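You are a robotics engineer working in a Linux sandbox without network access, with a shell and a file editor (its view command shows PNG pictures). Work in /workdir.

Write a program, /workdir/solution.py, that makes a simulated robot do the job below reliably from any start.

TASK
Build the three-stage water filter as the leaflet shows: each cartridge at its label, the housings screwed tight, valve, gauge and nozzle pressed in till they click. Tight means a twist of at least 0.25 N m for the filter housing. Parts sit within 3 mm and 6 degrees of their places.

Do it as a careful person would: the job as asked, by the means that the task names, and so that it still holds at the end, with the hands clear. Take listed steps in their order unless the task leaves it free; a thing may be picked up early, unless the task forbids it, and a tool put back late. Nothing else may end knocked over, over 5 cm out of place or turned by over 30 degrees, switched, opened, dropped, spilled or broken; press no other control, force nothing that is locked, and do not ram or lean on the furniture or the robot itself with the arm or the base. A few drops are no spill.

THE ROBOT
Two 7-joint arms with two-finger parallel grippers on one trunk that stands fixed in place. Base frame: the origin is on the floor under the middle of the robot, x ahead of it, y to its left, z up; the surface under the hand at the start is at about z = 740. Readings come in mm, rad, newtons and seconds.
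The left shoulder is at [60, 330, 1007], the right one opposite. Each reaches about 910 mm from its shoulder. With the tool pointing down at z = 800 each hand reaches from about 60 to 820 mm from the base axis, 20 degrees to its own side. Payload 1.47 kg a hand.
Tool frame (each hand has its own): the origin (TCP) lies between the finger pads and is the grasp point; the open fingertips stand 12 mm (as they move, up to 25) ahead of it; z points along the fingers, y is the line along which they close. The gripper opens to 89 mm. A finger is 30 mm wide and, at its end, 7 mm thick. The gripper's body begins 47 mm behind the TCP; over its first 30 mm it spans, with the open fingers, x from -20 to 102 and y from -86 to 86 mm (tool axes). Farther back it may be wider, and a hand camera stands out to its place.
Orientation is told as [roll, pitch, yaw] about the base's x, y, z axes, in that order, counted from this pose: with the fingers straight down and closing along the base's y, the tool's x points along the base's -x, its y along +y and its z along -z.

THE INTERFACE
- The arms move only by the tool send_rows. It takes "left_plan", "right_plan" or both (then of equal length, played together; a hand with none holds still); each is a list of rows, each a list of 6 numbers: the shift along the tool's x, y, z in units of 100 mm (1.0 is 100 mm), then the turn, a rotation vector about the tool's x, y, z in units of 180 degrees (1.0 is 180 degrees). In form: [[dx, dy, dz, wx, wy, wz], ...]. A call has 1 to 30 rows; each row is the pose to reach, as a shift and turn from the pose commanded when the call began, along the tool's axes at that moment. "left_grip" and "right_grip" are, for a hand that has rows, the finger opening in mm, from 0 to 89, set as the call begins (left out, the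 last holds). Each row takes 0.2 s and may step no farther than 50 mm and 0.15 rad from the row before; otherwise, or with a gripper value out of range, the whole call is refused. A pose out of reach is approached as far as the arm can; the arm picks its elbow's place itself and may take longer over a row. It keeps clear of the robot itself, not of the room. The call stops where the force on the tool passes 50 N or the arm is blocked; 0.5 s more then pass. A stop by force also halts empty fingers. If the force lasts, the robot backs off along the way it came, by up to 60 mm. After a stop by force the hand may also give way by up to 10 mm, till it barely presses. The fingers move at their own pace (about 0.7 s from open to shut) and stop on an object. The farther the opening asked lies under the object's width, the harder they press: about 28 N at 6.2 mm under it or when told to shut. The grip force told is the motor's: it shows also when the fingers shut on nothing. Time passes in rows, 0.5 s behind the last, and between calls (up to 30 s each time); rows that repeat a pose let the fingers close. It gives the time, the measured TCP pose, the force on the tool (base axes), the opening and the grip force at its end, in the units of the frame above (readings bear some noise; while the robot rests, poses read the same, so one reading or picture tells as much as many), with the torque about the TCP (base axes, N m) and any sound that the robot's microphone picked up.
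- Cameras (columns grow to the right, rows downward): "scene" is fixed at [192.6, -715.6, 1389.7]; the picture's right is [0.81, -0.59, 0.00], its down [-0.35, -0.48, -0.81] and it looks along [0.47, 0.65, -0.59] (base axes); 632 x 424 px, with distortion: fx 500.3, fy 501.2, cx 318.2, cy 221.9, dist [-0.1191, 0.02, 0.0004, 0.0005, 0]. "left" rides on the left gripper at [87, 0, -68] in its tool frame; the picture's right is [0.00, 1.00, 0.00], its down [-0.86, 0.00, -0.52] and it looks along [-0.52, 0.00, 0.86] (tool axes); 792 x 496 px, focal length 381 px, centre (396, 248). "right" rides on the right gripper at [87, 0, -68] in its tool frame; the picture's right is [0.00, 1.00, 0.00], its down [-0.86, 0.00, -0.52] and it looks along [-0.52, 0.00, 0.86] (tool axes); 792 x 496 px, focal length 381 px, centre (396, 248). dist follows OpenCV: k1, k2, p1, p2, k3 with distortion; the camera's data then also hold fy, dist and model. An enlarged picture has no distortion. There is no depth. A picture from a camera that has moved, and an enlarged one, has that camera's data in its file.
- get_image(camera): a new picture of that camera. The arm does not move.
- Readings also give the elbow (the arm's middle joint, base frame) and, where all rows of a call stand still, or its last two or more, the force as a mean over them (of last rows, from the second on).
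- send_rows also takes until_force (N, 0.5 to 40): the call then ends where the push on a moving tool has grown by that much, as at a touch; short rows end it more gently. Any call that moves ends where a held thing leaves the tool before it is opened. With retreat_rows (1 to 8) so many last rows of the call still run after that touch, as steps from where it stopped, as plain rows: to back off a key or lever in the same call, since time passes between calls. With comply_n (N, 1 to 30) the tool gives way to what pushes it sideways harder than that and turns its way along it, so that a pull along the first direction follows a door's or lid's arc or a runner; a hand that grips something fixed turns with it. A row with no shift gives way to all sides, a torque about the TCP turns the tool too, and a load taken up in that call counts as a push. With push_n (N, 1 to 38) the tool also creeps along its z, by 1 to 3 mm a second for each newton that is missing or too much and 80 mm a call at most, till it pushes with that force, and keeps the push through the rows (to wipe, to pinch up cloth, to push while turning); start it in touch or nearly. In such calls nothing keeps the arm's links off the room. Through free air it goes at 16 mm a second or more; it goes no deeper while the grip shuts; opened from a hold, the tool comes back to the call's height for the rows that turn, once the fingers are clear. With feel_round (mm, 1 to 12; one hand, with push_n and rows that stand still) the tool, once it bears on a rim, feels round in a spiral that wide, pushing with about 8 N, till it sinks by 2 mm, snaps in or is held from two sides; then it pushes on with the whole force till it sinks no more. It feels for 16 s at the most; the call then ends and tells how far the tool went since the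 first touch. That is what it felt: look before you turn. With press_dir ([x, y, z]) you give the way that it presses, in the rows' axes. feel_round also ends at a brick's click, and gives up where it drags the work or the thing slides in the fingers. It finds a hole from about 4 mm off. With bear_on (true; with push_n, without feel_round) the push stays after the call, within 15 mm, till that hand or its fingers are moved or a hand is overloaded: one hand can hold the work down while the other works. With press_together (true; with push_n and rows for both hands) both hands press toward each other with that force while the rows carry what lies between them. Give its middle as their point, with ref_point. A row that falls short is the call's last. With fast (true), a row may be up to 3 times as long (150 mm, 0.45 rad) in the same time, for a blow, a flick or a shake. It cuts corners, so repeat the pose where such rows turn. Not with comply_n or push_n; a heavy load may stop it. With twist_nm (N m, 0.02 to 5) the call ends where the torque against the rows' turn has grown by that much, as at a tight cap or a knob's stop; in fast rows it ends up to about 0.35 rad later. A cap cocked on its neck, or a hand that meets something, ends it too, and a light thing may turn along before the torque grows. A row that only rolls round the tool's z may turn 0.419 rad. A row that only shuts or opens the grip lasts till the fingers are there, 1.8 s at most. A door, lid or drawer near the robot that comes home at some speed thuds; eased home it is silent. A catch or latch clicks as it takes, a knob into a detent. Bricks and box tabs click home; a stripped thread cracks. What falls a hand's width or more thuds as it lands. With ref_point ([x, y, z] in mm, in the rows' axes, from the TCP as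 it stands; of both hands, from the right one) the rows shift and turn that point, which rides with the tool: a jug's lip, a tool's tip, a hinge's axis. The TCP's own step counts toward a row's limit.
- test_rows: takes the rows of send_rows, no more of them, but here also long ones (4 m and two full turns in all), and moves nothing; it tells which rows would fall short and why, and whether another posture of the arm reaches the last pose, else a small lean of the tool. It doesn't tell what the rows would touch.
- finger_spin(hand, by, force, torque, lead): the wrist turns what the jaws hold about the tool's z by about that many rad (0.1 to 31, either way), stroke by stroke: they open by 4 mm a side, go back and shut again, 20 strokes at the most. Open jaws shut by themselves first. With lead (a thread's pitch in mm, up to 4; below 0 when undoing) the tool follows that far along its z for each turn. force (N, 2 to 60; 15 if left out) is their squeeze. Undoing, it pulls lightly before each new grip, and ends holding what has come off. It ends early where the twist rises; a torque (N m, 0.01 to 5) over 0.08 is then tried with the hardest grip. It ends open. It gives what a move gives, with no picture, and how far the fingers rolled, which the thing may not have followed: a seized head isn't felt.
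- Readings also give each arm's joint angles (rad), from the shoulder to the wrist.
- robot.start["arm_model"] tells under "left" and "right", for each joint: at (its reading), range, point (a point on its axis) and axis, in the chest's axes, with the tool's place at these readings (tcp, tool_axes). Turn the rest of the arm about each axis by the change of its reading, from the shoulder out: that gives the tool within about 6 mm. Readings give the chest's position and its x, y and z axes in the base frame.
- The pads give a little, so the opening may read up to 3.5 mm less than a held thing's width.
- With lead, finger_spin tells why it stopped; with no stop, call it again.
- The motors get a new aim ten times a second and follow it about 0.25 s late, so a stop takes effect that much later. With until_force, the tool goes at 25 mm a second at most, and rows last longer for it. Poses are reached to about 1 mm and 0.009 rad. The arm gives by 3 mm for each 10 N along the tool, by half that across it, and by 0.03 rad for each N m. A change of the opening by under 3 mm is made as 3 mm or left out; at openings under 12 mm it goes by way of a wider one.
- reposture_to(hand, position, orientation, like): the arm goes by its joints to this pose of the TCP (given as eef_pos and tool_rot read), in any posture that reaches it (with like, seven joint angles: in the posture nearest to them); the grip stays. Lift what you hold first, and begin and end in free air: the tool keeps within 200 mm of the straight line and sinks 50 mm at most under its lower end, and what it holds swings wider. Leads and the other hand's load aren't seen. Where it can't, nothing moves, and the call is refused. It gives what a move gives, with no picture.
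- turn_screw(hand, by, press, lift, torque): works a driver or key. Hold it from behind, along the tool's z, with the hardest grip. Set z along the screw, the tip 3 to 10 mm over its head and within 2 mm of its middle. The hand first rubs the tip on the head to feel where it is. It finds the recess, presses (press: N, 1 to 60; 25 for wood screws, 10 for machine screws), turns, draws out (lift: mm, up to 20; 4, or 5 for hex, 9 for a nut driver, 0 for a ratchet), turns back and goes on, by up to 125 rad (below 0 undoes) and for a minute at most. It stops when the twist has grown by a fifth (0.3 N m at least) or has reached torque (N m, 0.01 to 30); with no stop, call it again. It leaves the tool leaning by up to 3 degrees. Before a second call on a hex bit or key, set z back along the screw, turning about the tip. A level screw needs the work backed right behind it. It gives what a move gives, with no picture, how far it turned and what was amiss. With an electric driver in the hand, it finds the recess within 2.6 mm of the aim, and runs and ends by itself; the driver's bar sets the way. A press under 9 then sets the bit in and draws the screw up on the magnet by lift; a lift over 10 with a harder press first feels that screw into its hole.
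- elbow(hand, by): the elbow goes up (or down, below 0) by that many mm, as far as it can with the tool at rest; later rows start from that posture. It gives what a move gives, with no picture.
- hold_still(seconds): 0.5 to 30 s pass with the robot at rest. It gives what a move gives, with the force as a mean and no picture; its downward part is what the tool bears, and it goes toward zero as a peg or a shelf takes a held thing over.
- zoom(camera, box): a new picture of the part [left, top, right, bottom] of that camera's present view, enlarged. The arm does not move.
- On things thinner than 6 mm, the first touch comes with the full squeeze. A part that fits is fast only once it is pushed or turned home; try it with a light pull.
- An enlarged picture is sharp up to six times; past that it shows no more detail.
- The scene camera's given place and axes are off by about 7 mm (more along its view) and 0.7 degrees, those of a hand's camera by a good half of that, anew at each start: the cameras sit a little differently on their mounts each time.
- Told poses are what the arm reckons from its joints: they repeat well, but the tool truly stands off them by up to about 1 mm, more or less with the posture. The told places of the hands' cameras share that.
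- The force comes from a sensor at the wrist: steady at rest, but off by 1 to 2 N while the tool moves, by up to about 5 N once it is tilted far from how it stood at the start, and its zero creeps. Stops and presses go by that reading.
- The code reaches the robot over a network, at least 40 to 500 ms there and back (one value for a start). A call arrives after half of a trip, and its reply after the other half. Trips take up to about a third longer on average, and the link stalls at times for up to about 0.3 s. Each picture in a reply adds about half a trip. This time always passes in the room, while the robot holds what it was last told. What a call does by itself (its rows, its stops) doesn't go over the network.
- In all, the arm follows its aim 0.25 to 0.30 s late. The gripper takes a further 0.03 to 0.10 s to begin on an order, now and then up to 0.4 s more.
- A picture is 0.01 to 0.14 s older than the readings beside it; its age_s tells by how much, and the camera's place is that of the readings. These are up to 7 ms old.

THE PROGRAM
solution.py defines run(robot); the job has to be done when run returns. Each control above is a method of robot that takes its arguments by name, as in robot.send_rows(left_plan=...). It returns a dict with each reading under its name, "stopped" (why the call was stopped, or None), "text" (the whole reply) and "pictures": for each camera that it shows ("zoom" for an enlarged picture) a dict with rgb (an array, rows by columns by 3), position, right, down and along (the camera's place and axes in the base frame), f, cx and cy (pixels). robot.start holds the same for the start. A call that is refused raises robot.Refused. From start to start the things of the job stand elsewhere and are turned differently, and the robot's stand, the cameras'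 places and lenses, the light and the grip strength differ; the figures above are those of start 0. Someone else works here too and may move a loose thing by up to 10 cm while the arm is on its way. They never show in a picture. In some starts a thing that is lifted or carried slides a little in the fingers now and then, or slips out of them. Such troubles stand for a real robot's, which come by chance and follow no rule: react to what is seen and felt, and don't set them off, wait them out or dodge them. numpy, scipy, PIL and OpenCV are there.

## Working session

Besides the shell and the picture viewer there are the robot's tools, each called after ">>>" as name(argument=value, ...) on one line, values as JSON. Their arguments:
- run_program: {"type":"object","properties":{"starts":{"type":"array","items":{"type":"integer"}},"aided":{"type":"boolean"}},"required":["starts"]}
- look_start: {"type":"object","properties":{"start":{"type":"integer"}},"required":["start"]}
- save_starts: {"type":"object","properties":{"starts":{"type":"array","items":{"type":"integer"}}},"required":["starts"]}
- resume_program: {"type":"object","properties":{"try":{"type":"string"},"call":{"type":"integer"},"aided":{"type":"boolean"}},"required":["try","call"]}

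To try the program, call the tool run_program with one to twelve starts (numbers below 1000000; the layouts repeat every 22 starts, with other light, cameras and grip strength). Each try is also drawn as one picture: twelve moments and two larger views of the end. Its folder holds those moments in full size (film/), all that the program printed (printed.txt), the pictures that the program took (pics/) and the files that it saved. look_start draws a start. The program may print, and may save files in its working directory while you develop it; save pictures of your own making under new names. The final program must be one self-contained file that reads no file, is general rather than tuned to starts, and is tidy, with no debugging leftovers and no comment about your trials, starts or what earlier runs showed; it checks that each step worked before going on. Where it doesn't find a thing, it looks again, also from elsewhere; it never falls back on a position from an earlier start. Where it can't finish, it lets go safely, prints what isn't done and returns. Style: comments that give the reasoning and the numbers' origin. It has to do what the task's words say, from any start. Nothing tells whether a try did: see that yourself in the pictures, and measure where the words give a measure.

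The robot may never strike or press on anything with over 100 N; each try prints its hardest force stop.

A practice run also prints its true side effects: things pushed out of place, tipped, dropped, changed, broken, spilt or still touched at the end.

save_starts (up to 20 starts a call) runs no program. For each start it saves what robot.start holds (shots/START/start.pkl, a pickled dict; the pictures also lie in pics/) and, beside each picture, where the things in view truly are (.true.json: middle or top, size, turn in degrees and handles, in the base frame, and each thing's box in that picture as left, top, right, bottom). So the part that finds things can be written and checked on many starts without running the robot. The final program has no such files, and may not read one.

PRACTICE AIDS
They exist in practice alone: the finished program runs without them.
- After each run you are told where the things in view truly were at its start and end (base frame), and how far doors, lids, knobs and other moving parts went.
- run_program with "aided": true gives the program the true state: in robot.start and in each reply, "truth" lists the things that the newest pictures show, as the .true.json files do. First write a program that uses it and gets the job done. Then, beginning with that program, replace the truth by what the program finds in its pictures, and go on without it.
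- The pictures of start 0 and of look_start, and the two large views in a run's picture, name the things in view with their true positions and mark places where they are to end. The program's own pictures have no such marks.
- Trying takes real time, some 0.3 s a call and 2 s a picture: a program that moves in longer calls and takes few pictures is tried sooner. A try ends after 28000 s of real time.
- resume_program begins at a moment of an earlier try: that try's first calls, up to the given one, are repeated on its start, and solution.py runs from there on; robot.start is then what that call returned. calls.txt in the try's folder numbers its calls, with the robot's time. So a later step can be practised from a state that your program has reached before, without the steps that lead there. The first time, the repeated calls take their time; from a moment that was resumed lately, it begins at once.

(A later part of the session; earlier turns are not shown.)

```bash
cd /workdir && cat src/p5_arm.py && cat dev/ed.py && cat dev/shim.py && cat dev/build.py
```

```text
# ---------------------------------------------------------------------------
# Moving.
# ---------------------------------------------------------------------------

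GIVE = (0.3, 0.8)  # mm by which the arm yields to each newton, from stiff postures to soft ones
STRIDE = np.array([1, 1, 1, 1, 0.7, 0.7, 0.4])  # stages of a swing for each radian that a joint goes


class Trouble(Exception):
    """A step went otherwise than planned; maybe a thing was lost. The job looks again and tries anew."""

    def __init__(self, reason, lost=None):
        super().__init__(reason)
        self.lost = lost


class Refusal(Trouble):
    """A move was not begun, as there is no way for it."""


class Overload(Trouble):
    """The robot has stopped at its limit of 50 N."""


def raised(where, height):
    return shift(z=height) @ where


def apart(a, b):
    return np.linalg.norm(a[:3, 3] - b[:3, 3])


def twisted(a, b):
    return np.linalg.norm(rotation_vector(inverse(a) @ b))


def partway(a, b, share):
    way = inverse(a) @ b
    return a @ shift(*share * way[:3, 3]) @ turn(*share * rotation_vector(way))


class Arm:
    """One arm, with its latest readings and what it holds."""

    def __init__(self, robot, name):
        self.robot, self.name = robot, name
        start = robot.start
        chest = pose(Rotation.from_matrix(np.transpose(start["chest axes"])).as_matrix(), start["chest position"])
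        self.chain = Chain(start["arm_model"][name], chest)
        self.side = 1 if name == "left" else -1
        self.mounting = np.eye(4)          # how the camera truly sits, against how it is told to
        self.load, self.held = None, None  # the thing in the fingers, and its pose in the tool frame
        self.clicks = 0
        self.read(start)
        self.aim = self.pose               # the commanded pose, from which rows are counted

    def read(self, reply):
        def reading(name):
            return np.array(reply[f"{self.name}_{name}"], float)

        self.pose = pose(Rotation.from_euler("xyz", reading("tool_rot")).as_matrix() @ TOOL_DOWN, reading("eef_pos"))
        self.joints, self.force = reading("joint angles"), reading("wrist_force")
        self.opening = float(reading("grip_width"))
        if self.load:
            self.load.pose = self.pose @ self.held

    def call(self, control, aim, **arguments):
        """Calls a control that should leave the tool commanded to `aim`. Says why it stopped, if it did."""
        try:
            reply = getattr(self.robot, control)(**arguments)
        except self.robot.Refused as refusal:
            raise Refusal(f"a move was refused ({refusal})") from None
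        self.read(reply)
        self.clicks += bool(re.search("heard.*(snap|click)", reply["text"]))
        stopped = reply["stopped"] or ""
        short = aim is not None and "out of reach" in reply["text"] and apart(self.pose, aim) > 2
        if aim is not None and "on the row's line" in stopped and apart(self.aim, aim) > 0.1:
            way = (aim - self.aim)[:3, 3]
            aim = partway(self.aim, aim, (self.pose - self.aim)[:3, 3] @ way / (way @ way))
        elif aim is None or stopped or short:
            aim = self.pose
        self.aim = aim
        if self.load and ("left the tool" in stopped or self.opening < 2):
            thing, self.load = self.load, None
            raise Trouble(f"the {thing.kind.name} left the fingers", thing)
        if "passed its limit" in stopped:
            raise Overload(f"the {self.name} hand has met something")
        if "blocked" in stopped:
            raise Trouble(f"the {self.name} arm is blocked")
        if short:
            raise Trouble(f"the {self.name} arm falls short of its goal")
        return stopped

    def follow(self, poses, grip=None, **options):
        """Goes through some poses, one row each."""
        steps = [inverse(self.aim) @ p for p in poses]
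        options[self.name + "_plan"] = [[*(s[:3, 3] / 100).tolist(), *(rotation_vector(s) / math.pi).tolist()] for s in steps]
        if grip is not None:
            options[self.name + "_grip"] = float(grip)
        return self.call("send_rows", None if "push_n" in options else poses[-1], **options)

    def line(self, target, step=25.0, **options):
        """Goes straight to a pose, by `step` mm a row (a row takes 0.2 s)."""
        start, stopped = self.aim, ""
        count = math.ceil(max(apart(start, target) / step, twisted(start, target) / 0.12) - 0.02)
        for first in range(0, count, 30):
            stopped = stopped or self.follow([partway(start, target, (i + 1) / count)
                                              for i in range(first, min(first + 30, count))], **options)
        return stopped

    def settle(self, target):
        """Goes to a pose in free air. Friction in the joints leaves up to 0.8 mm; more is taken up."""
        self.line(target, 10)
        if apart(self.pose, target) > 0.9:
            self.aim = partway(self.aim, self.pose, 0.7)
            self.line(target)

    def touch(self, target, force, step=1.2):
        """Goes straight toward a pose till it is held up, and says whether it was. A stop comes
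        0.25 s late, in which rows of 1.2 mm add 5 N. As the force reads off while the arm moves,
        a stop counts only if it comes twice at the same place."""
        for again in range(6):
            before = self.pose
            if not self.line(target, step, until_force=force):
                return again > 0 and apart(self.pose, before) < 0.8
            if again and apart(self.pose, before) < 0.8:
                break
        return True

    def press(self, most, depth):
        """Presses straight down, 4 N more at a time, till there is a click, the force is `most` or
        the tool has sunk by `depth`; then eases off. Under load the arm gives sideways too, which
        would cock a part in its hole. So each step aims off by the give that the readings show."""
        straight, idle, clicks, push = self.pose, self.force[2], self.clicks, 0
        for _ in range(25):
            if self.clicks > clicks or push > most - 1 or straight[2, 3] - self.pose[2, 3] > depth:
                break
            more = min(4, most - push)
            ahead = 1 + more / max(push, 6)
            give, tip = (self.pose - self.aim)[:3, 3], rotation_vector(self.pose @ inverse(self.aim))
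            aim = pose((turn(*-ahead * tip[:2]) @ straight)[:3, :3], straight[:3, 3] - ahead * give)
            aim[2, 3] = self.aim[2, 3] - more * np.clip(give[2] / max(push, 1), *GIVE)
            try:
                self.follow([aim])
            except Overload:  # when a catch lets go, the loaded arm springs ahead
                break
            push = self.force[2] - idle
        self.line(raised(straight, self.pose[2, 3] - straight[2, 3]))

    def grip(self, opening):
        self.follow([self.aim], np.clip(opening, 0, WIDEST))

    def swing(self, joints):
        """Goes by the joints to a posture, in stages so short that the arm keeps to the planned way."""
        for stage in np.linspace(self.joints, joints, 2 + int(np.abs((joints - self.joints) * STRIDE).max()))[1:]:
            tool = self.chain.forward(stage)[0][0]
            try:
                self.call("reposture_to", tool, hand=self.name, position=tool[:3, 3].tolist(), like=stage.tolist(),
                          orientation=Rotation.from_matrix(tool[:3, :3] @ TOOL_DOWN).as_euler("xyz").tolist())
            except Refusal:  # it wants more room than was planned; rows can trace the same way
                for step in self.chain.forward(np.linspace(self.joints, stage, 6)[1:])[0]:
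                    self.line(step)

    def picture(self):
        return View(self.robot.get_image(camera=self.name)["pictures"][self.name], self)
def sub(path, a, b):
    s=open(path).read(); assert s.count(a)==1, (path, a, s.count(a)); open(path,'w').write(s.replace(a,b))
def cut(path, a, b, new):
    s=open(path).read(); assert s.count(a)==1, (path,a,s.count(a)); i=s.index(a); j=s.index(b,i); open(path,'w').write(s[:i]+new+s[j:])
P1,P2,P3,P4,P5,P6,P7=['/workdir/src/'+n+'.py' for n in 'p1_geom p2_models p3_kin p4_vision p5_arm p6_plan p7_job'.split()]


# ======================= development shim =======================
import pickle, time, sys, traceback
np.set_printoptions(precision=1, suppress=True, linewidth=200)
KINDS = {k.name: k for k in [MANIFOLD, *STOCK]}
class Dev:
    calls = 0; pics = []; job = None; truth = {}; pending = None; t = 0; depth = 0
def log(*a): print('  ' * Dev.depth + ' '.join(str(x) for x in a))
def snap():
    return [(t.kind.name, t.pose.copy(), t.fitted) for t in Dev.job.things]
def flush():
    if Dev.pending is not None:
        Dev.pending['after'] = snap(); Dev.pending = None
def err(thing):
    T = Dev.truth.get(thing.kind.name) or []
    if not T: return ''
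    c = min(T, key=lambda x: np.linalg.norm(np.array(x['centre']) - thing.middle))
    return f"err {thing.middle - np.array(c['centre'])} tilt {math.degrees(tilt_of(thing.pose)):.0f}/{c['tilt']} yaw {math.degrees(yaw_of(thing.pose)):.0f}/{c['yaw']}"
class Proxy:
    def __init__(s, r):
        s._r = r; s.Refused = r.Refused; s.start = dict(r.start)
    def __getattr__(s, name):
        def f(**kw):
            flush()
            try: rep = getattr(s._r, name)(**kw)
            except s._r.Refused as e:
                Dev.calls += 1; log('#', Dev.calls, name, 'REFUSED', str(e)[:200]); raise
            Dev.calls += 1; Dev.t = rep.get('time', Dev.t)
            h = kw.get('hand') or kw.get('camera') or ('left' if 'left_plan' in kw else 'right')
            if name == 'get_image':
                Dev.truth = {}
                for t in rep.get('truth') or []: Dev.truth.setdefault(t['name'], []).append(t)
                a = [a for a in Dev.job.arms if a.name == h][0]; p = dict(rep['pictures'][h]); p['rgb'] = cv2.imencode('.png', p['rgb'])[1]
                Dev.pending = dict(call=Dev.calls, pic=p, arm=h, pose=a.pose.copy(), opening=a.opening, mounting=a.mounting.copy(), before=snap(), truth=rep.get('truth'), where=sys._getframe(2).f_code.co_name, load=a.load and Dev.job.things.index(a.load))
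                Dev.pics.append(Dev.pending); log('#', Dev.calls, 'picture', len(Dev.pics) - 1, h, Dev.pending['where'])
            else:
                opt = {k: (round(v, 2) if isinstance(v, float) else v) for k, v in kw.items() if k not in ('left_plan', 'right_plan', 'hand', 'position', 'orientation', 'like', 'press_dir')}
                extra = [l for l in rep['text'].split('\n') if l and not l.startswith(('stops so', 'left_', 'right_', 'chest', 'time', 'left joints', 'right joints', 'stopped'))]
                log('#', Dev.calls, f'{Dev.t:.0f}s', h[0].upper(), name[:4], len(kw.get(h + '_plan', '')) or '', opt or '', np.array(rep[h + '_eef_pos']), 'F', np.array(rep[h + '_wrist_force']), 'Tz', rep[h + '_ft_torque'][2], 'w', rep[h + '_grip_width'], (rep['stopped'] or '')[:230], extra or '')
            return rep
        return f
def traced(cls, name, say):
    old = cls.__dict__[name]; static = isinstance(old, staticmethod); old = old.__func__ if static else old
    def new(*a, **k):
        log('>', name, *[x.kind.name for x in a if isinstance(x, (Thing, Place))]); Dev.depth += 1
        try: r = old(*a, **k)
        finally: Dev.depth -= 1
        if say: log('<', name, say(r, *a))
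        return r
    setattr(cls, name, staticmethod(new) if static else new)
def lean_of(T): return round(math.degrees(math.acos(min(1, -T[2, 2]))))
def mv(m): return m and f'{m.pick.arm.name} lean {lean_of(m.pick.tool)}/{lean_of(m.put.tool)} cost {m.cost:.1f} w {m.grip.width:.0f} s {math.degrees(m.grip.swing):.0f} o {m.pick.opening:.0f} back {m.pick.back}/{m.put.back}'
traced(Hands, 'come_to', lambda r, s, t, p: f'{mv(r)} {err(t)}')
traced(Hands, 'cock', lambda r, s, t, *a: f'off {t.middle - s.peg_under(t) if s.peg_under(t) is not None else None} {err(t)}')
traced(Hands, 'measure_load', lambda r, s, a, v, *x: f'{a.load.pose[:3,3]} share {edge_share(a.load,[v],s.things) or 0:.2f} {err(a.load)}')
traced(Job, 'mouth', lambda r, s, p, v: f'{r[0] - p.frame[:3,3]}')
traced(Job, 'see_in_place', lambda r, s, t, p, v, h: f'merit {merit(t,[v],s.things):.2f} {err(t)}')
traced(Bench, 'take_stock', lambda r, s, *a: f'missing {[k.name for k in s.missing()]}')
traced(Hands, 'set_fingers_on', lambda r, *a: f'{r[1] - TABLE:.1f}')
traced(Job, 'inspect', lambda r, s, p: f'foot {p.thing.pose[2,3]:.1f} {err(p.thing)}')
traced(Arm, 'press', None)
for c, n in ((Job, 'insert'), (Job, 'lower'), (Job, 'tighten'), (Job, 'seat'), (Job, 'recover'), (Hands, 'set_down'), (Hands, 'take'), (Job, 'prepare'), (Job, 'make_room'), (Hands, 'slide'), (Job, 'feel_in_place')): traced(c, n, None)
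_gone = Bench.gone
def gone(s, thing, views, *a):
    before = thing.middle; r = _gone(s, thing, views, *a); d = np.linalg.norm(thing.middle - before)
    if r or d > 1.5: log('gone?', thing.kind.name, r, f'moved {d:.1f}', err(thing))
    return r
Bench.gone = gone
def save_state(j, tag):
    st = dict(things=snap(), table=j.table, mount=[a.mounting for a in j.arms], model=j.arms[0].robot.start['arm_model'], call=Dev.calls,
              places=[(p.kind.name, p.frame, p.entry, p.rest, p.home, j.things.index(p.thing) if p.thing in j.things else None, p.done) for p in j.places])
    pickle.dump(st, open(f'state{Dev.calls}.pkl', 'wb')); print(f'== {tag} call {Dev.calls} t {Dev.t:.0f} cpu {time.process_time():.0f}')
_persist = Job.persist
def persist(s, step, *a):
    if a and isinstance(a[0], Place) and a[0].done: return
    if s.places: save_state(s, ''.join(f' {s.places.index(p)} {p.kind.name}' for p in a if isinstance(p, Place)))
    if a and isinstance(a[0], Place) and s.places.index(a[0]) >= UNTIL: raise KeyboardInterrupt
    return _persist(s, step, *a)
Job.persist = persist
_init = Job.__init__
def init(s, robot):
    _init(s, robot); Dev.job = s
    if RESUME:
        st = pickle.load(open(RESUME, 'rb')); Dev.calls = st['call']
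        for k, p, f in st['things']: t = Thing(KINDS[k], p); t.fitted = f; s.things.append(t)
        s.manifold, s.table, s.room.cruise = s.things[0], st['table'], CRUISE
        for a, m in zip(s.arms, st['mount']): a.mounting = m
        for k, fr, e, r, h, i, d in st['places']:
            p = Place(KINDS[k], fr, e, r, h); p.thing, p.done = None if i is None else s.things[i], d; s.places.append(p)
        s.survey = lambda: None; s.lay_out = lambda v: None
        if s.places[3].done: s.prepare = lambda: None
Job.__init__ = init
_run = run
def run(robot):
    r = Proxy(robot)
    if RESUME: r.start['arm_model'] = pickle.load(open(RESUME, 'rb'))['model']
    out = sys.stdout; f = open('log.txt', 'w')
    class Tee:
        def write(s, x):
            f.write(x); f.flush()
            if x.startswith(('Trying', 'Giving', 'Not ', 'Traceback', 'END')): out.write(f'[{Dev.calls}] ' + x + '\n')
        def flush(s): pass
    sys.stdout = Tee()
    try: _run(r)
    except KeyboardInterrupt: pass
    except Exception: print(traceback.format_exc())
    finally:
        print(f'END calls {Dev.calls} t {Dev.t:.0f} cpu {time.process_time():.0f} pics {len(Dev.pics)}'); sys.stdout = out; flush(); pickle.dump(Dev.pics, open('pics.pkl', 'wb'))
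import sys,glob
a=dict(x.split('=') for x in sys.argv[1:] if '=' in x)
s=''.join(open(p).read() for p in sorted(glob.glob('/workdir/src/p*.py')))
if 'final' not in sys.argv:
    res=a.get('resume')
    if res and ':' in res:
        r,c=res.split(':'); res=glob.glob(f'/workdir/runs/{r}*/state{c}.pkl')[0]
    s+=f"\nRESUME={res!r}\nUNTIL={a.get('until',99)}\n"+open('/workdir/dev/shim.py').read()
    if 'exp' in a: s+=open(f"/workdir/dev/{a['exp']}.py").read()+"\nJob.build=experiment\n"
compile(s,'solution.py','exec'); open('/workdir/solution.py','w').write(s); print(len(s.split('\n')),'lines')
```

```bash
cd /workdir && cat src/p6_plan.py
```

```text
# ---------------------------------------------------------------------------
# Planning: where the arms have room, how a thing can be gripped, and the ways
# between two postures.
# ---------------------------------------------------------------------------

AMPLE = 20.0       # the room kept on the way; more is not measured
OVER_TABLE = 1.5   # left under the fingertips; the tool stands off its reading by up to 1 mm
FOREARM, UPPER_ARM = 62.0, 88.0  # radii; the upper arm's takes in its crook and the bulge of its joints
HOVER = 70.0       # from this far above its grip the hand's camera sees a thing whole
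CRUISE = TABLE + 105  # no loose thing reaches up to here, wherever it may have been moved
UPRIGHT_REACH = 715.0  # how far from the shoulder, on the level, a hand gets with its fingers straight down
CHEAP, DEAREST = 3.2, 9.0  # a move that costs more than the first strains the arm or passes close by things
REGRIP = 0.6       # what one more grip costs, as it is one more chance to lose a part
LEANS = [rad(sign * angle) for angle in (15, 30, 40, 50, 60, 75, 90) for sign in (1, -1)] + [0.0]
ROUND = [turn(z=rad(angle)) for angle in range(0, 360, 15)]

Grip = collections.namedtuple("Grip", "cost tool held width swing", defaults=[0])
Stance = collections.namedtuple("Stance", "cost arm tool joints opening back")
Move = collections.namedtuple("Move", "cost thing grip pick put")


@functools.lru_cache(None)
def probe(opening):
    """Points on the hand, and how far each has to stay from things: more where they are sparse."""
    parts = [(solid, 4, 1.5) if isinstance(solid, Block) else (solid, 8, 3.5) for solid in fingers(opening)]
    parts += [(solid, 12, 7.0) for solid in PALM]
    skins = [solid.skin(step) for solid, step, _ in parts]
    return np.vstack(skins), np.concatenate([[need] * len(skin) for skin, (_, _, need) in zip(skins, parts)])


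def body(arm, tools, joints, opening, load=None):
    """Points on the hand, its load and the arm in some postures, and the room that each needs."""
    points, needs = probe(round(opening))
    if load is not None:
        points, needs = np.vstack([points, load]), np.concatenate([needs, np.ones(len(load))])
    tools = np.reshape(tools, (-1, 4, 4))
    hand = points @ tools[:, :3, :3].transpose(0, 2, 1) + tools[:, None, :3, 3]
    _, links, _ = arm.chain.forward(joints)
    upper_arm = np.linspace(links[:, 1], links[:, 3], 11, axis=1)[:, 5:]  # its first half is not over the table
    forearm = np.linspace(links[:, 3], links[:, 4], 9, axis=1)
    return np.hstack([hand, upper_arm, forearm]), np.concatenate([needs, [UPPER_ARM] * 6, [FOREARM] * 9])


def between(local, grow=0.0):
    """Of points in the frame of the pads' centre, those that lie between the pads."""
    x, _, z = local.T
    return local[(np.abs(x) < PAD + grow) & (z < PAD + grow) & (z > PAD - 44)]


def lowered(pads, skin, height):
    """Centres the pads on what lies between them, their lowest corner no lower than `height`.
    Returns their pose and the points of the skin in its frame."""
    for _ in range(2):
        across = between(apply(inverse(pads), skin))[:, 1]
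        across = across if len(across) else np.zeros(1)
        pads = pads @ shift(y=(across.min() + across.max()) / 2)
        corner = pads[2, 3] - np.abs(pads[2, :3]) @ (PAD, np.ptp(across) / 2 + 11, PAD)
        pads = raised(pads, max(0, height - corner))
    return pads, apply(inverse(pads), skin)


def grip_at(cost, pads, width, where):
    tool = pads @ shift(z=PAD - fingertip(width))
    return Grip(cost, tool, inverse(tool) @ where, width)


def rod_grips(thing):
    """The ways to grip a part across its axis, so that it can be fitted."""
    kind = thing.kind
    upright = abs(thing.pose[2, 2]) > 0.85
    ends = [thing.pose]
    if kind.reversible and not upright:
        ends.append(thing.pose @ shift(z=2 * kind.middle[2]) @ turn(x=math.pi))
    for where in ends:
        skin = apply(where, kind.skin)
        level = math.atan2(where[2, 1], where[2, 0])
        spins = ([(0, spin) for spin in ROUND] if upright else
                 [(0.6 * abs(roll), turn(z=level + half + rad(12 * roll))) for half in (0, math.pi) for roll in (0, 1, -1)])
        for (penalty, spin), lean, (rank, height) in itertools.product(spins, LEANS, enumerate(kind.holds)):
            wanted = where @ shift(z=height) @ spin @ pose(TOOL_DOWN) @ turn(y=lean)
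            if wanted[2, 2] > 0.05:
                continue
            pads, local = lowered(wanted, skin, TABLE + OVER_TABLE)
            if np.abs((inverse(pads) @ wanted)[::2, 3]).max() < PAD - 3:
                grip = grip_at(0.3 * rank + penalty, pads, min(np.ptp(between(local)[:, 1]), WIDEST), where)
                # The camera should see the part's lower end from the side, to aim it at its place.
                sight = np.linalg.norm(np.cross(unit(grip.held[:3, 3] - CAMERA[:3, 3]), grip.held[:3, 2]))
                yield grip._replace(cost=grip.cost + ramp(sight, 0.5, 0.2))


def level_grips(thing):
    """Pads that close about level on a thing: in every direction and lean, at every place."""
    skin = apply(thing.pose, thing.kind.fine)
    top, middle = skin[:, 2].max(), thing.middle
    heights = [TABLE + OVER_TABLE] if top < TABLE + 21 else [top - 10, min(top - 18, middle[2] - 8) if top < TABLE + 60 else top - 25]
    for yaw, lean, roll in itertools.product(ROUND, (0, 15, -15, 30, -30, 45, -45, -60), (0, 8, -8)):
        attitude = yaw @ pose(TOOL_DOWN) @ turn(y=-rad(lean)) @ turn(x=rad(roll))
        aside = (skin - middle) @ yaw[:3, 0]
        for place, height in itertools.product(spread(aside.min() - 10, aside.max() + 10, 3 + thing.kind.radius / 15), heights):
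            near = skin[np.abs(aside - place) < 26]
            pads = shift(*(middle + place * yaw[:3, 0])[:2], height + PAD) @ attitude
            yield (0.03 * abs(roll) + 0.02 * abs(place), *lowered(pads, near, height))


def swung(thing, angle):
    """A thing's pose after a turn about the vertical through the middle of its axis."""
    hub = apply(thing.pose, (0, 0, thing.kind.middle[2]))
    return shift(*hub) @ turn(z=angle) @ shift(*-hub) @ thing.pose


def loose_grips(thing):
    """Any firm grip, to get a thing out of a corner. It is firm if both pads bear with their faces,
    not their edges, at places that lie opposite within the angle of friction; and it is sure if
    that stays so when the pads are some millimetres off. Pads that close aslant on the middle of
    a slim lying part will do as well, as they swing it into their own direction."""
    slim = thing.kind in (TUBE, VALVE, NOZZLE) and abs(thing.pose[2, 2]) < 0.3
    hub = apply(thing.pose, (0, 0, thing.kind.middle[2]))
    for cost, pads, local in level_grips(thing):
        touched = between(local, -3)
        least, width, outer, most = (np.ptp(between(local, grow)[:, 1]) if len(between(local, grow)) else 0 for grow in (-5, -3, 1.5, 3))
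        if not width or not 7 < outer < WIDEST - 12:
            continue
        a, b = (touched[side * touched[:, 1] > (side * touched[:, 1]).max() - 0.7][:, ::2] for side in (-1, 1))
        offset = np.maximum(0, np.maximum(a.min(0) - b.max(0), b.min(0) - a.max(0)))
        swing = wrap(2 * (math.atan2(*pads[1::-1, 1]) + math.pi / 2 - math.atan2(*thing.pose[1::-1, 2]))) / 2
        if outer < width + 1.5 and np.linalg.norm(offset) < 0.2 * width:
            yield grip_at(cost + 0.5 + ramp(width, 50, 75) + 2 * ramp(most - least, 1, 8), pads, width, thing.pose)
        elif slim and abs(swing) < rad(62) and np.linalg.norm((hub - pads[:3, 3])[:2]) < 12:
            x, y, z = apply(inverse(pads), hub)
            grip = grip_at(cost + 0.6 + abs(swing) + 4 * abs(pads[2, 1]) + 2 * ramp(max(abs(x), z), PAD - 4, PAD + 1),
                           pads, 19, shift(*-y * pads[:2, 1]) @ swung(thing, swing))
            yield grip._replace(width=outer, swing=swing)


def ring_attitude(side, half=0.0, lean=0):
    """The tool's attitude for closing along one of a ring's radii."""
    return turn(z=math.atan2(side[1], side[0]) + math.pi / 2 + half) @ pose(TOOL_DOWN) @ turn(y=rad(lean))


def ring_tool(tip, side, attitude, opening):
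    """The tool with the end of its outer pad at `tip`, and its lowest corner at that height.
    A leaning finger meets the ring only with the part of its end that is near that corner."""
    slope = attitude[2, 0]
    corner = -math.copysign(PAD, slope)
    bearing = corner * (1 - min(1, 3 / max(abs(slope) * 2 * PAD, 1e-6)))
    tool = shift(*tip - opening / 2 * side) @ attitude @ shift(-bearing, 0, -fingertip(opening))
    return raised(tool, (bearing - corner) * slope)


def ring_grips(thing, sides, floor):
    """Grips on a ring's wall, which leave it round. The fingertips stand 3 mm over its underside,
    or over the `floor` inside it; they feel their way from there."""
    for (cost, side), half, lean in itertools.product(sides, (0, math.pi), (0, 8, -8, 16, -16, 24, -24)):
        centre = thing.pose[:3, 3].copy()
        centre[2] = 3 + max(centre[2] - RING_RADIUS * side @ thing.pose[:3, 2], floor)
        tool = ring_tool(centre + (RING_RADIUS * abs(thing.pose[2, 2]) + 5.6) * side, side, ring_attitude(side, half, lean), 20)
        level = shift(*thing.pose[:2, 3], centre[2] - 3)
        yield Grip(cost + abs(lean) / 8, tool, inverse(tool) @ level, 6)


class Room:
    """The things on the table as obstacles, and what the arms can do among them."""

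    def __init__(self, arms, things, cruise=CRUISE):
        self.arms, self.things, self.cruise = arms, things, cruise

    def gaps(self, points, needs, without):
        """For each posture, by how much it keeps off the things, and how low it reaches."""
        gaps = np.full(points.shape[:2], AMPLE)
        needs = np.broadcast_to(needs, gaps.shape)
        under = points[..., 2] - needs
        for thing in self.things:
            if thing is not without:
                near = under < thing.skin[:, 2].max() + AMPLE
                near[near] = np.linalg.norm(points[near] - thing.middle, axis=1) < thing.kind.radius + needs[near] + AMPLE
                if near.any():
                    gaps[near] = np.minimum(gaps[near], thing.distance(points[near]) - needs[near])
        return gaps.min(1), under.min(1)

    @staticmethod
    def reachable(arm, tools, rise, spare=0.0):
        """For the tool poses that an arm reaches, also `rise` higher and `spare` farther out: the strain,
        index and posture."""
        tools = np.reshape(tools, (-1, 4, 4))
        joints, good = arm.chain.solve(tools)
        strain = np.zeros(len(tools))
        if good.any():
            beyond = raised(tools[good], rise)
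            beyond[:, :2, 3] += spare * unit(beyond[:, :2, 3] - arm.chain.shoulder[:2])
            higher, fine = arm.chain.solve(beyond, joints[good])
            ease = np.minimum(arm.chain.ease(joints[good]), arm.chain.ease(higher))
            down = -tools[good, 2, 2]
            strain[good] = (ramp(ease, 0.2, LEAST_EASE) + 0.15 * np.abs(joints[good, 4]) + 0.1 * np.abs(joints[good, 2])
                            + 0.5 * ramp(np.abs(joints[good, 6]), 2.6, 3) + 0.4 * (1 - down) + ramp(down, 0.5, 0))
            good[good] = fine
        return [(strain[i], i, joints[i]) for i in np.flatnonzero(good)]

    def stance(self, cost, arm, tool, joints, thing, where, width):
        """An arm with its fingers open round a thing in some pose, if they have room for that and a way
        out: straight up, or first back along the fingers, which also lets a low hand's camera see it.
        What the arm holds already does fit its hand, whatever the models say."""
        own = Thing(thing.kind, where)
        for play, penalty in ((14, 0), (7, 0.6)):
            opening = min(width + play, WIDEST)
            points, needs = body(arm, tool, joints, opening)
            (gap,), (lowest,) = self.gaps(points, needs, thing)
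            for back in ((0, 45) if tool[2, 2] < -0.45 else (45, 0)) if gap > 0 and lowest > TABLE - 1 else ():
                way = [-back * share * tool[:3, 2] for share in (0, 0.33, 0.67, 1) if back or not share]
                moved = points + np.array(way + [way[-1] + height * UP for height in (12, 24, 36, 48)])[:, None]
                close = (own.distance(moved) - needs).min(1)
                loose = thing.kind is RING or close.min() > (min(0, close[0] - 1) if thing is arm.load else 0)
                # Farther up only the leaflet can be in the way, as it overhangs.
                higher = moved[-1] + np.arange(24, 220, 24)[:, None, None] * UP
                if loose and all(self.gaps(some, needs, thing)[0].min() > least for some, least in ((moved, 0), (higher, 4))):
                    return Stance(cost + penalty + 0.8 * ramp(gap, 6, 0), arm, tool, joints, opening, back)
        return None

    def put(self, arm, thing, grip, goals, rise):
        """The easiest stance for setting a thing down in one of some poses, each with its cost."""
        tools = [where @ inverse(grip.held) for _, where in goals]
        best = None
        for cost, i, joints in sorted(((strain + goals[i][0], i, joints) for strain, i, joints in self.reachable(arm, tools, rise)),
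                                      key=lambda entry: entry[0]):
            if best and best.cost <= cost:
                break
            stance = self.stance(cost, arm, tools[i], joints, thing, goals[i][1], grip.width)
            if stance and (not best or stance.cost < best.cost):
                best = stance
        return best

    def free(self, thing, poses):
        """Whether a thing can pass through some poses and at most graze the others."""
        return self.gaps(np.array([apply(where, thing.kind.skin) for where in poses]), 0, thing)[0].min() > -2.5

    def picks(self, grips, spare=0.0):
        """The grips that an arm reaches: their cost so far, the arm, grip and posture, the cheapest first."""
        grips = list(grips)
        return sorted(((grips[i].cost + strain, arm, grips[i], joints) for arm in self.arms if grips
                       for strain, i, joints in self.reachable(arm, [grip.tool for grip in grips], HOVER, spare)),
                      key=lambda entry: entry[0])

    def pick(self, thing, cost, arm, grip, joints):
        stance = self.stance(cost, arm, grip.tool, joints, thing, thing.pose, grip.width)
        if stance and (not grip.swing or self.free(thing, [swung(thing, share * grip.swing) for share in (0.33, 0.67, 1)])):
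            return stance
        return None

    def first_pick(self, thing, picks):
        return next(filter(None, (self.pick(thing, *pick) for pick in picks)), None)

    def move(self, thing, picks, goals, rise=HOVER, limit=DEAREST):
        """The cheapest way to take a thing to one of some poses, if there is one under `limit`."""
        best, puts = None, {}
        for cost, arm, grip, joints in picks:
            if cost + 0.1 > limit:
                break
            pick = self.pick(thing, cost, arm, grip, joints)
            if pick and pick.cost < limit:
                # Grips that hold the thing's axis alike fare alike at the goal.
                key = arm, *np.round(grip.held[:3, 2], 2), *np.round(grip.held[:3, 3])
                if key not in puts:
                    puts[key] = self.put(arm, thing, grip, goals, rise)
                if puts[key] and pick.cost + puts[key].cost < limit:
                    limit = pick.cost + puts[key].cost
                    best = Move(limit, thing, grip, pick, puts[key])
        return best

    def without(self, thing, *added):
        return Room(self.arms, [other for other in self.things if other is not thing] + list(added))

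    def clearance(self, arm, tools, joints):
        """For an arm as it is now, with its load, in some postures: the room round it, and its
        height over the cruising level."""
        load = apply(arm.held, arm.load.kind.skin) if arm.load else None
        gaps, lowest = self.gaps(*body(arm, tools, joints, arm.opening, load), arm.load)
        return np.array([gaps, np.minimum(lowest - self.cruise, AMPLE)])

    def clear_above(self, arm, tool, joints):
        """The lowest pose straight above this one that has ample room, or else has most, and its posture."""
        tools = np.array([raised(tool, height) for height in range(0, 241, 15)])
        postures, good = arm.chain.solve(tools, joints)
        room = self.clearance(arm, tools, postures)
        good &= room[0] > min(room[0, 0], 0) - 3
        good[0] = True
        worth = (1, 0.1) @ np.minimum(room, AMPLE - 1)
        best = np.where(np.logical_and.accumulate(good), worth, -np.inf).argmax()
        return tools[best], postures[best]

    def straight(self, arm, tool, joints):
        """Whether a pose is so near, and the way there so free, that the tool can go straight."""
        if np.abs(joints - arm.joints).max() > 0.5 or apart(arm.pose, tool) > 120:
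            return False
        postures = np.linspace(arm.joints, joints, 8)
        gaps = self.clearance(arm, [partway(arm.pose, tool, share) for share in np.linspace(0, 1, 8)], postures)[0]
        return gaps.min() > min(gaps[0], gaps[-1], 6) - 1

    def route(self, arm, goal):
        """Postures that lead from the arm's own to `goal`, with room all along the straight lines
        between their joint angles: the shortest way over some stops that lie higher or nearer."""
        ends = np.array([arm.joints, goal])
        seeds = np.repeat([*ends, ends.mean(0)], 10, 0)
        tools = arm.chain.forward(seeds)[0]
        inward = unit((arm.chain.shoulder - tools[:, :3, 3]) * (1, 1, 0))
        for tool, way, (up, back) in zip(tools, inward, itertools.cycle(itertools.product((25, 60, 120, 220, 330), (0, 140)))):
            tool[:3, 3] += up * UP + back * way
        stops, good = arm.chain.solve(tools, seeds)
        stops = np.vstack([ends, stops[good], arm.chain.solve(parking(arm))[0]])
        least = np.minimum(self.clearance(arm, arm.chain.forward(ends)[0], ends).min(1) - 4, (AMPLE - 5, 0))
        lengths = np.linalg.norm((stops[:, None] - stops) * (1, 1, 0.7, 1, 0.4, 0.4, 0.15), axis=2)

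        def passable(a, b):
            postures = np.linspace(stops[a], stops[b], int(lengths[a, b] / 0.04) + 3)
            return all((self.clearance(arm, arm.chain.forward(some)[0], some).min(1) > least).all()
                       for some in (postures[::4], postures))

        heap, done = [(0, 0, [0])], set()
        while heap:
            _, length, path = heapq.heappop(heap)
            here = path[-1]
            if here in done or here and not passable(path[-2], here):
                continue
            if here == 1:
                return stops[path[1:]]
            done.add(here)
            for onward in set(range(len(stops))) - done:
                longer = length + lengths[here, onward] + 0.1
                heapq.heappush(heap, (longer + lengths[onward, 1], longer, path + [onward]))
        raise Refusal(f"the {arm.name} arm has no free way to its goal")


def parking(arm):
    """Beside the robot's chest: out of the other arm's way and sight, and above the leaflet."""
    return shift(250, 480 * arm.side, 1130) @ turn(z=math.pi) @ pose(TOOL_DOWN)
```

```bash
cd /workdir && ls runs | tail -8 && grep -n "gauge" runs/048*/log.txt | head -60
```

```text
045_start5
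045_start8
046_start2
046_start8
047_start5
047_start8
048_start126
049_start123
194:    gone? pressure gauge False moved 1.8 err [-0.6  2.5  0. ] tilt 0/0 yaw -0/-89.0
256:      gone? pressure gauge False moved 2.7 err [ 0.  -0.2  0. ] tilt 0/0 yaw -0/-89.0
287:        gone? pressure gauge False moved 4.6 err [0.1 4.4 0. ] tilt 0/0 yaw 0/-89.0
801:==  13 pressure gauge call 561 t 1360 cpu 143
802:> take pressure gauge
803:  > come_to pressure gauge
812:    gone? pressure gauge True moved 0.0 err [-18.   37.9   0. ] tilt 0/0 yaw 0/-92.0
813:Trying again, as the pressure gauge seems not to be where it was.
830:    gone? pressure gauge True moved 0.0 err [-18.   37.9   0. ] tilt 0/0 yaw 0/-92.0
833:> take pressure gauge
834:  > come_to pressure gauge
845:> insert pressure gauge
852:  > mouth pressure gauge
894:    gone? pressure gauge True moved 0.0 err [17.6 10.4 16.6] tilt 1/93 yaw 30/-48.0
907:  < take_stock missing ['pressure gauge']
942:> take pressure gauge
943:  > come_to pressure gauge
956:Trying again, as the fingers did not close on the pressure gauge.
984:> take pressure gauge
985:  > come_to pressure gauge
1011:  gone? pressure gauge False moved 3.7 err [1.9 1.5 2.7] tilt 98/90 yaw 73/-45.0
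1012:> take pressure gauge
1013:  > come_to pressure gauge
1025:> insert pressure gauge
1033:  > mouth pressure gauge
1055:> seat pressure gauge
1056:  > inspect pressure gauge
1066:Trying again, as the pressure gauge is not in its port.
1081:> take pressure gauge
1082:  > come_to pressure gauge
1107:  gone? pressure gauge False moved 2.2 err [-0.8  0.1 -0. ] tilt 90/90 yaw 156/-30.0
1108:> take pressure gauge
1109:  > come_to pressure gauge
1116:    gone? pressure gauge False moved 1.6 err [ 0.7  0.9 -0. ] tilt 90/90 yaw 155/-30.0
1122:> insert pressure gauge
1131:  > mouth pressure gauge
1146:> seat pressure gauge
1147:  > inspect pressure gauge
1167:  > set_fingers_on pressure gauge
1184:  > inspect pressure gauge
```

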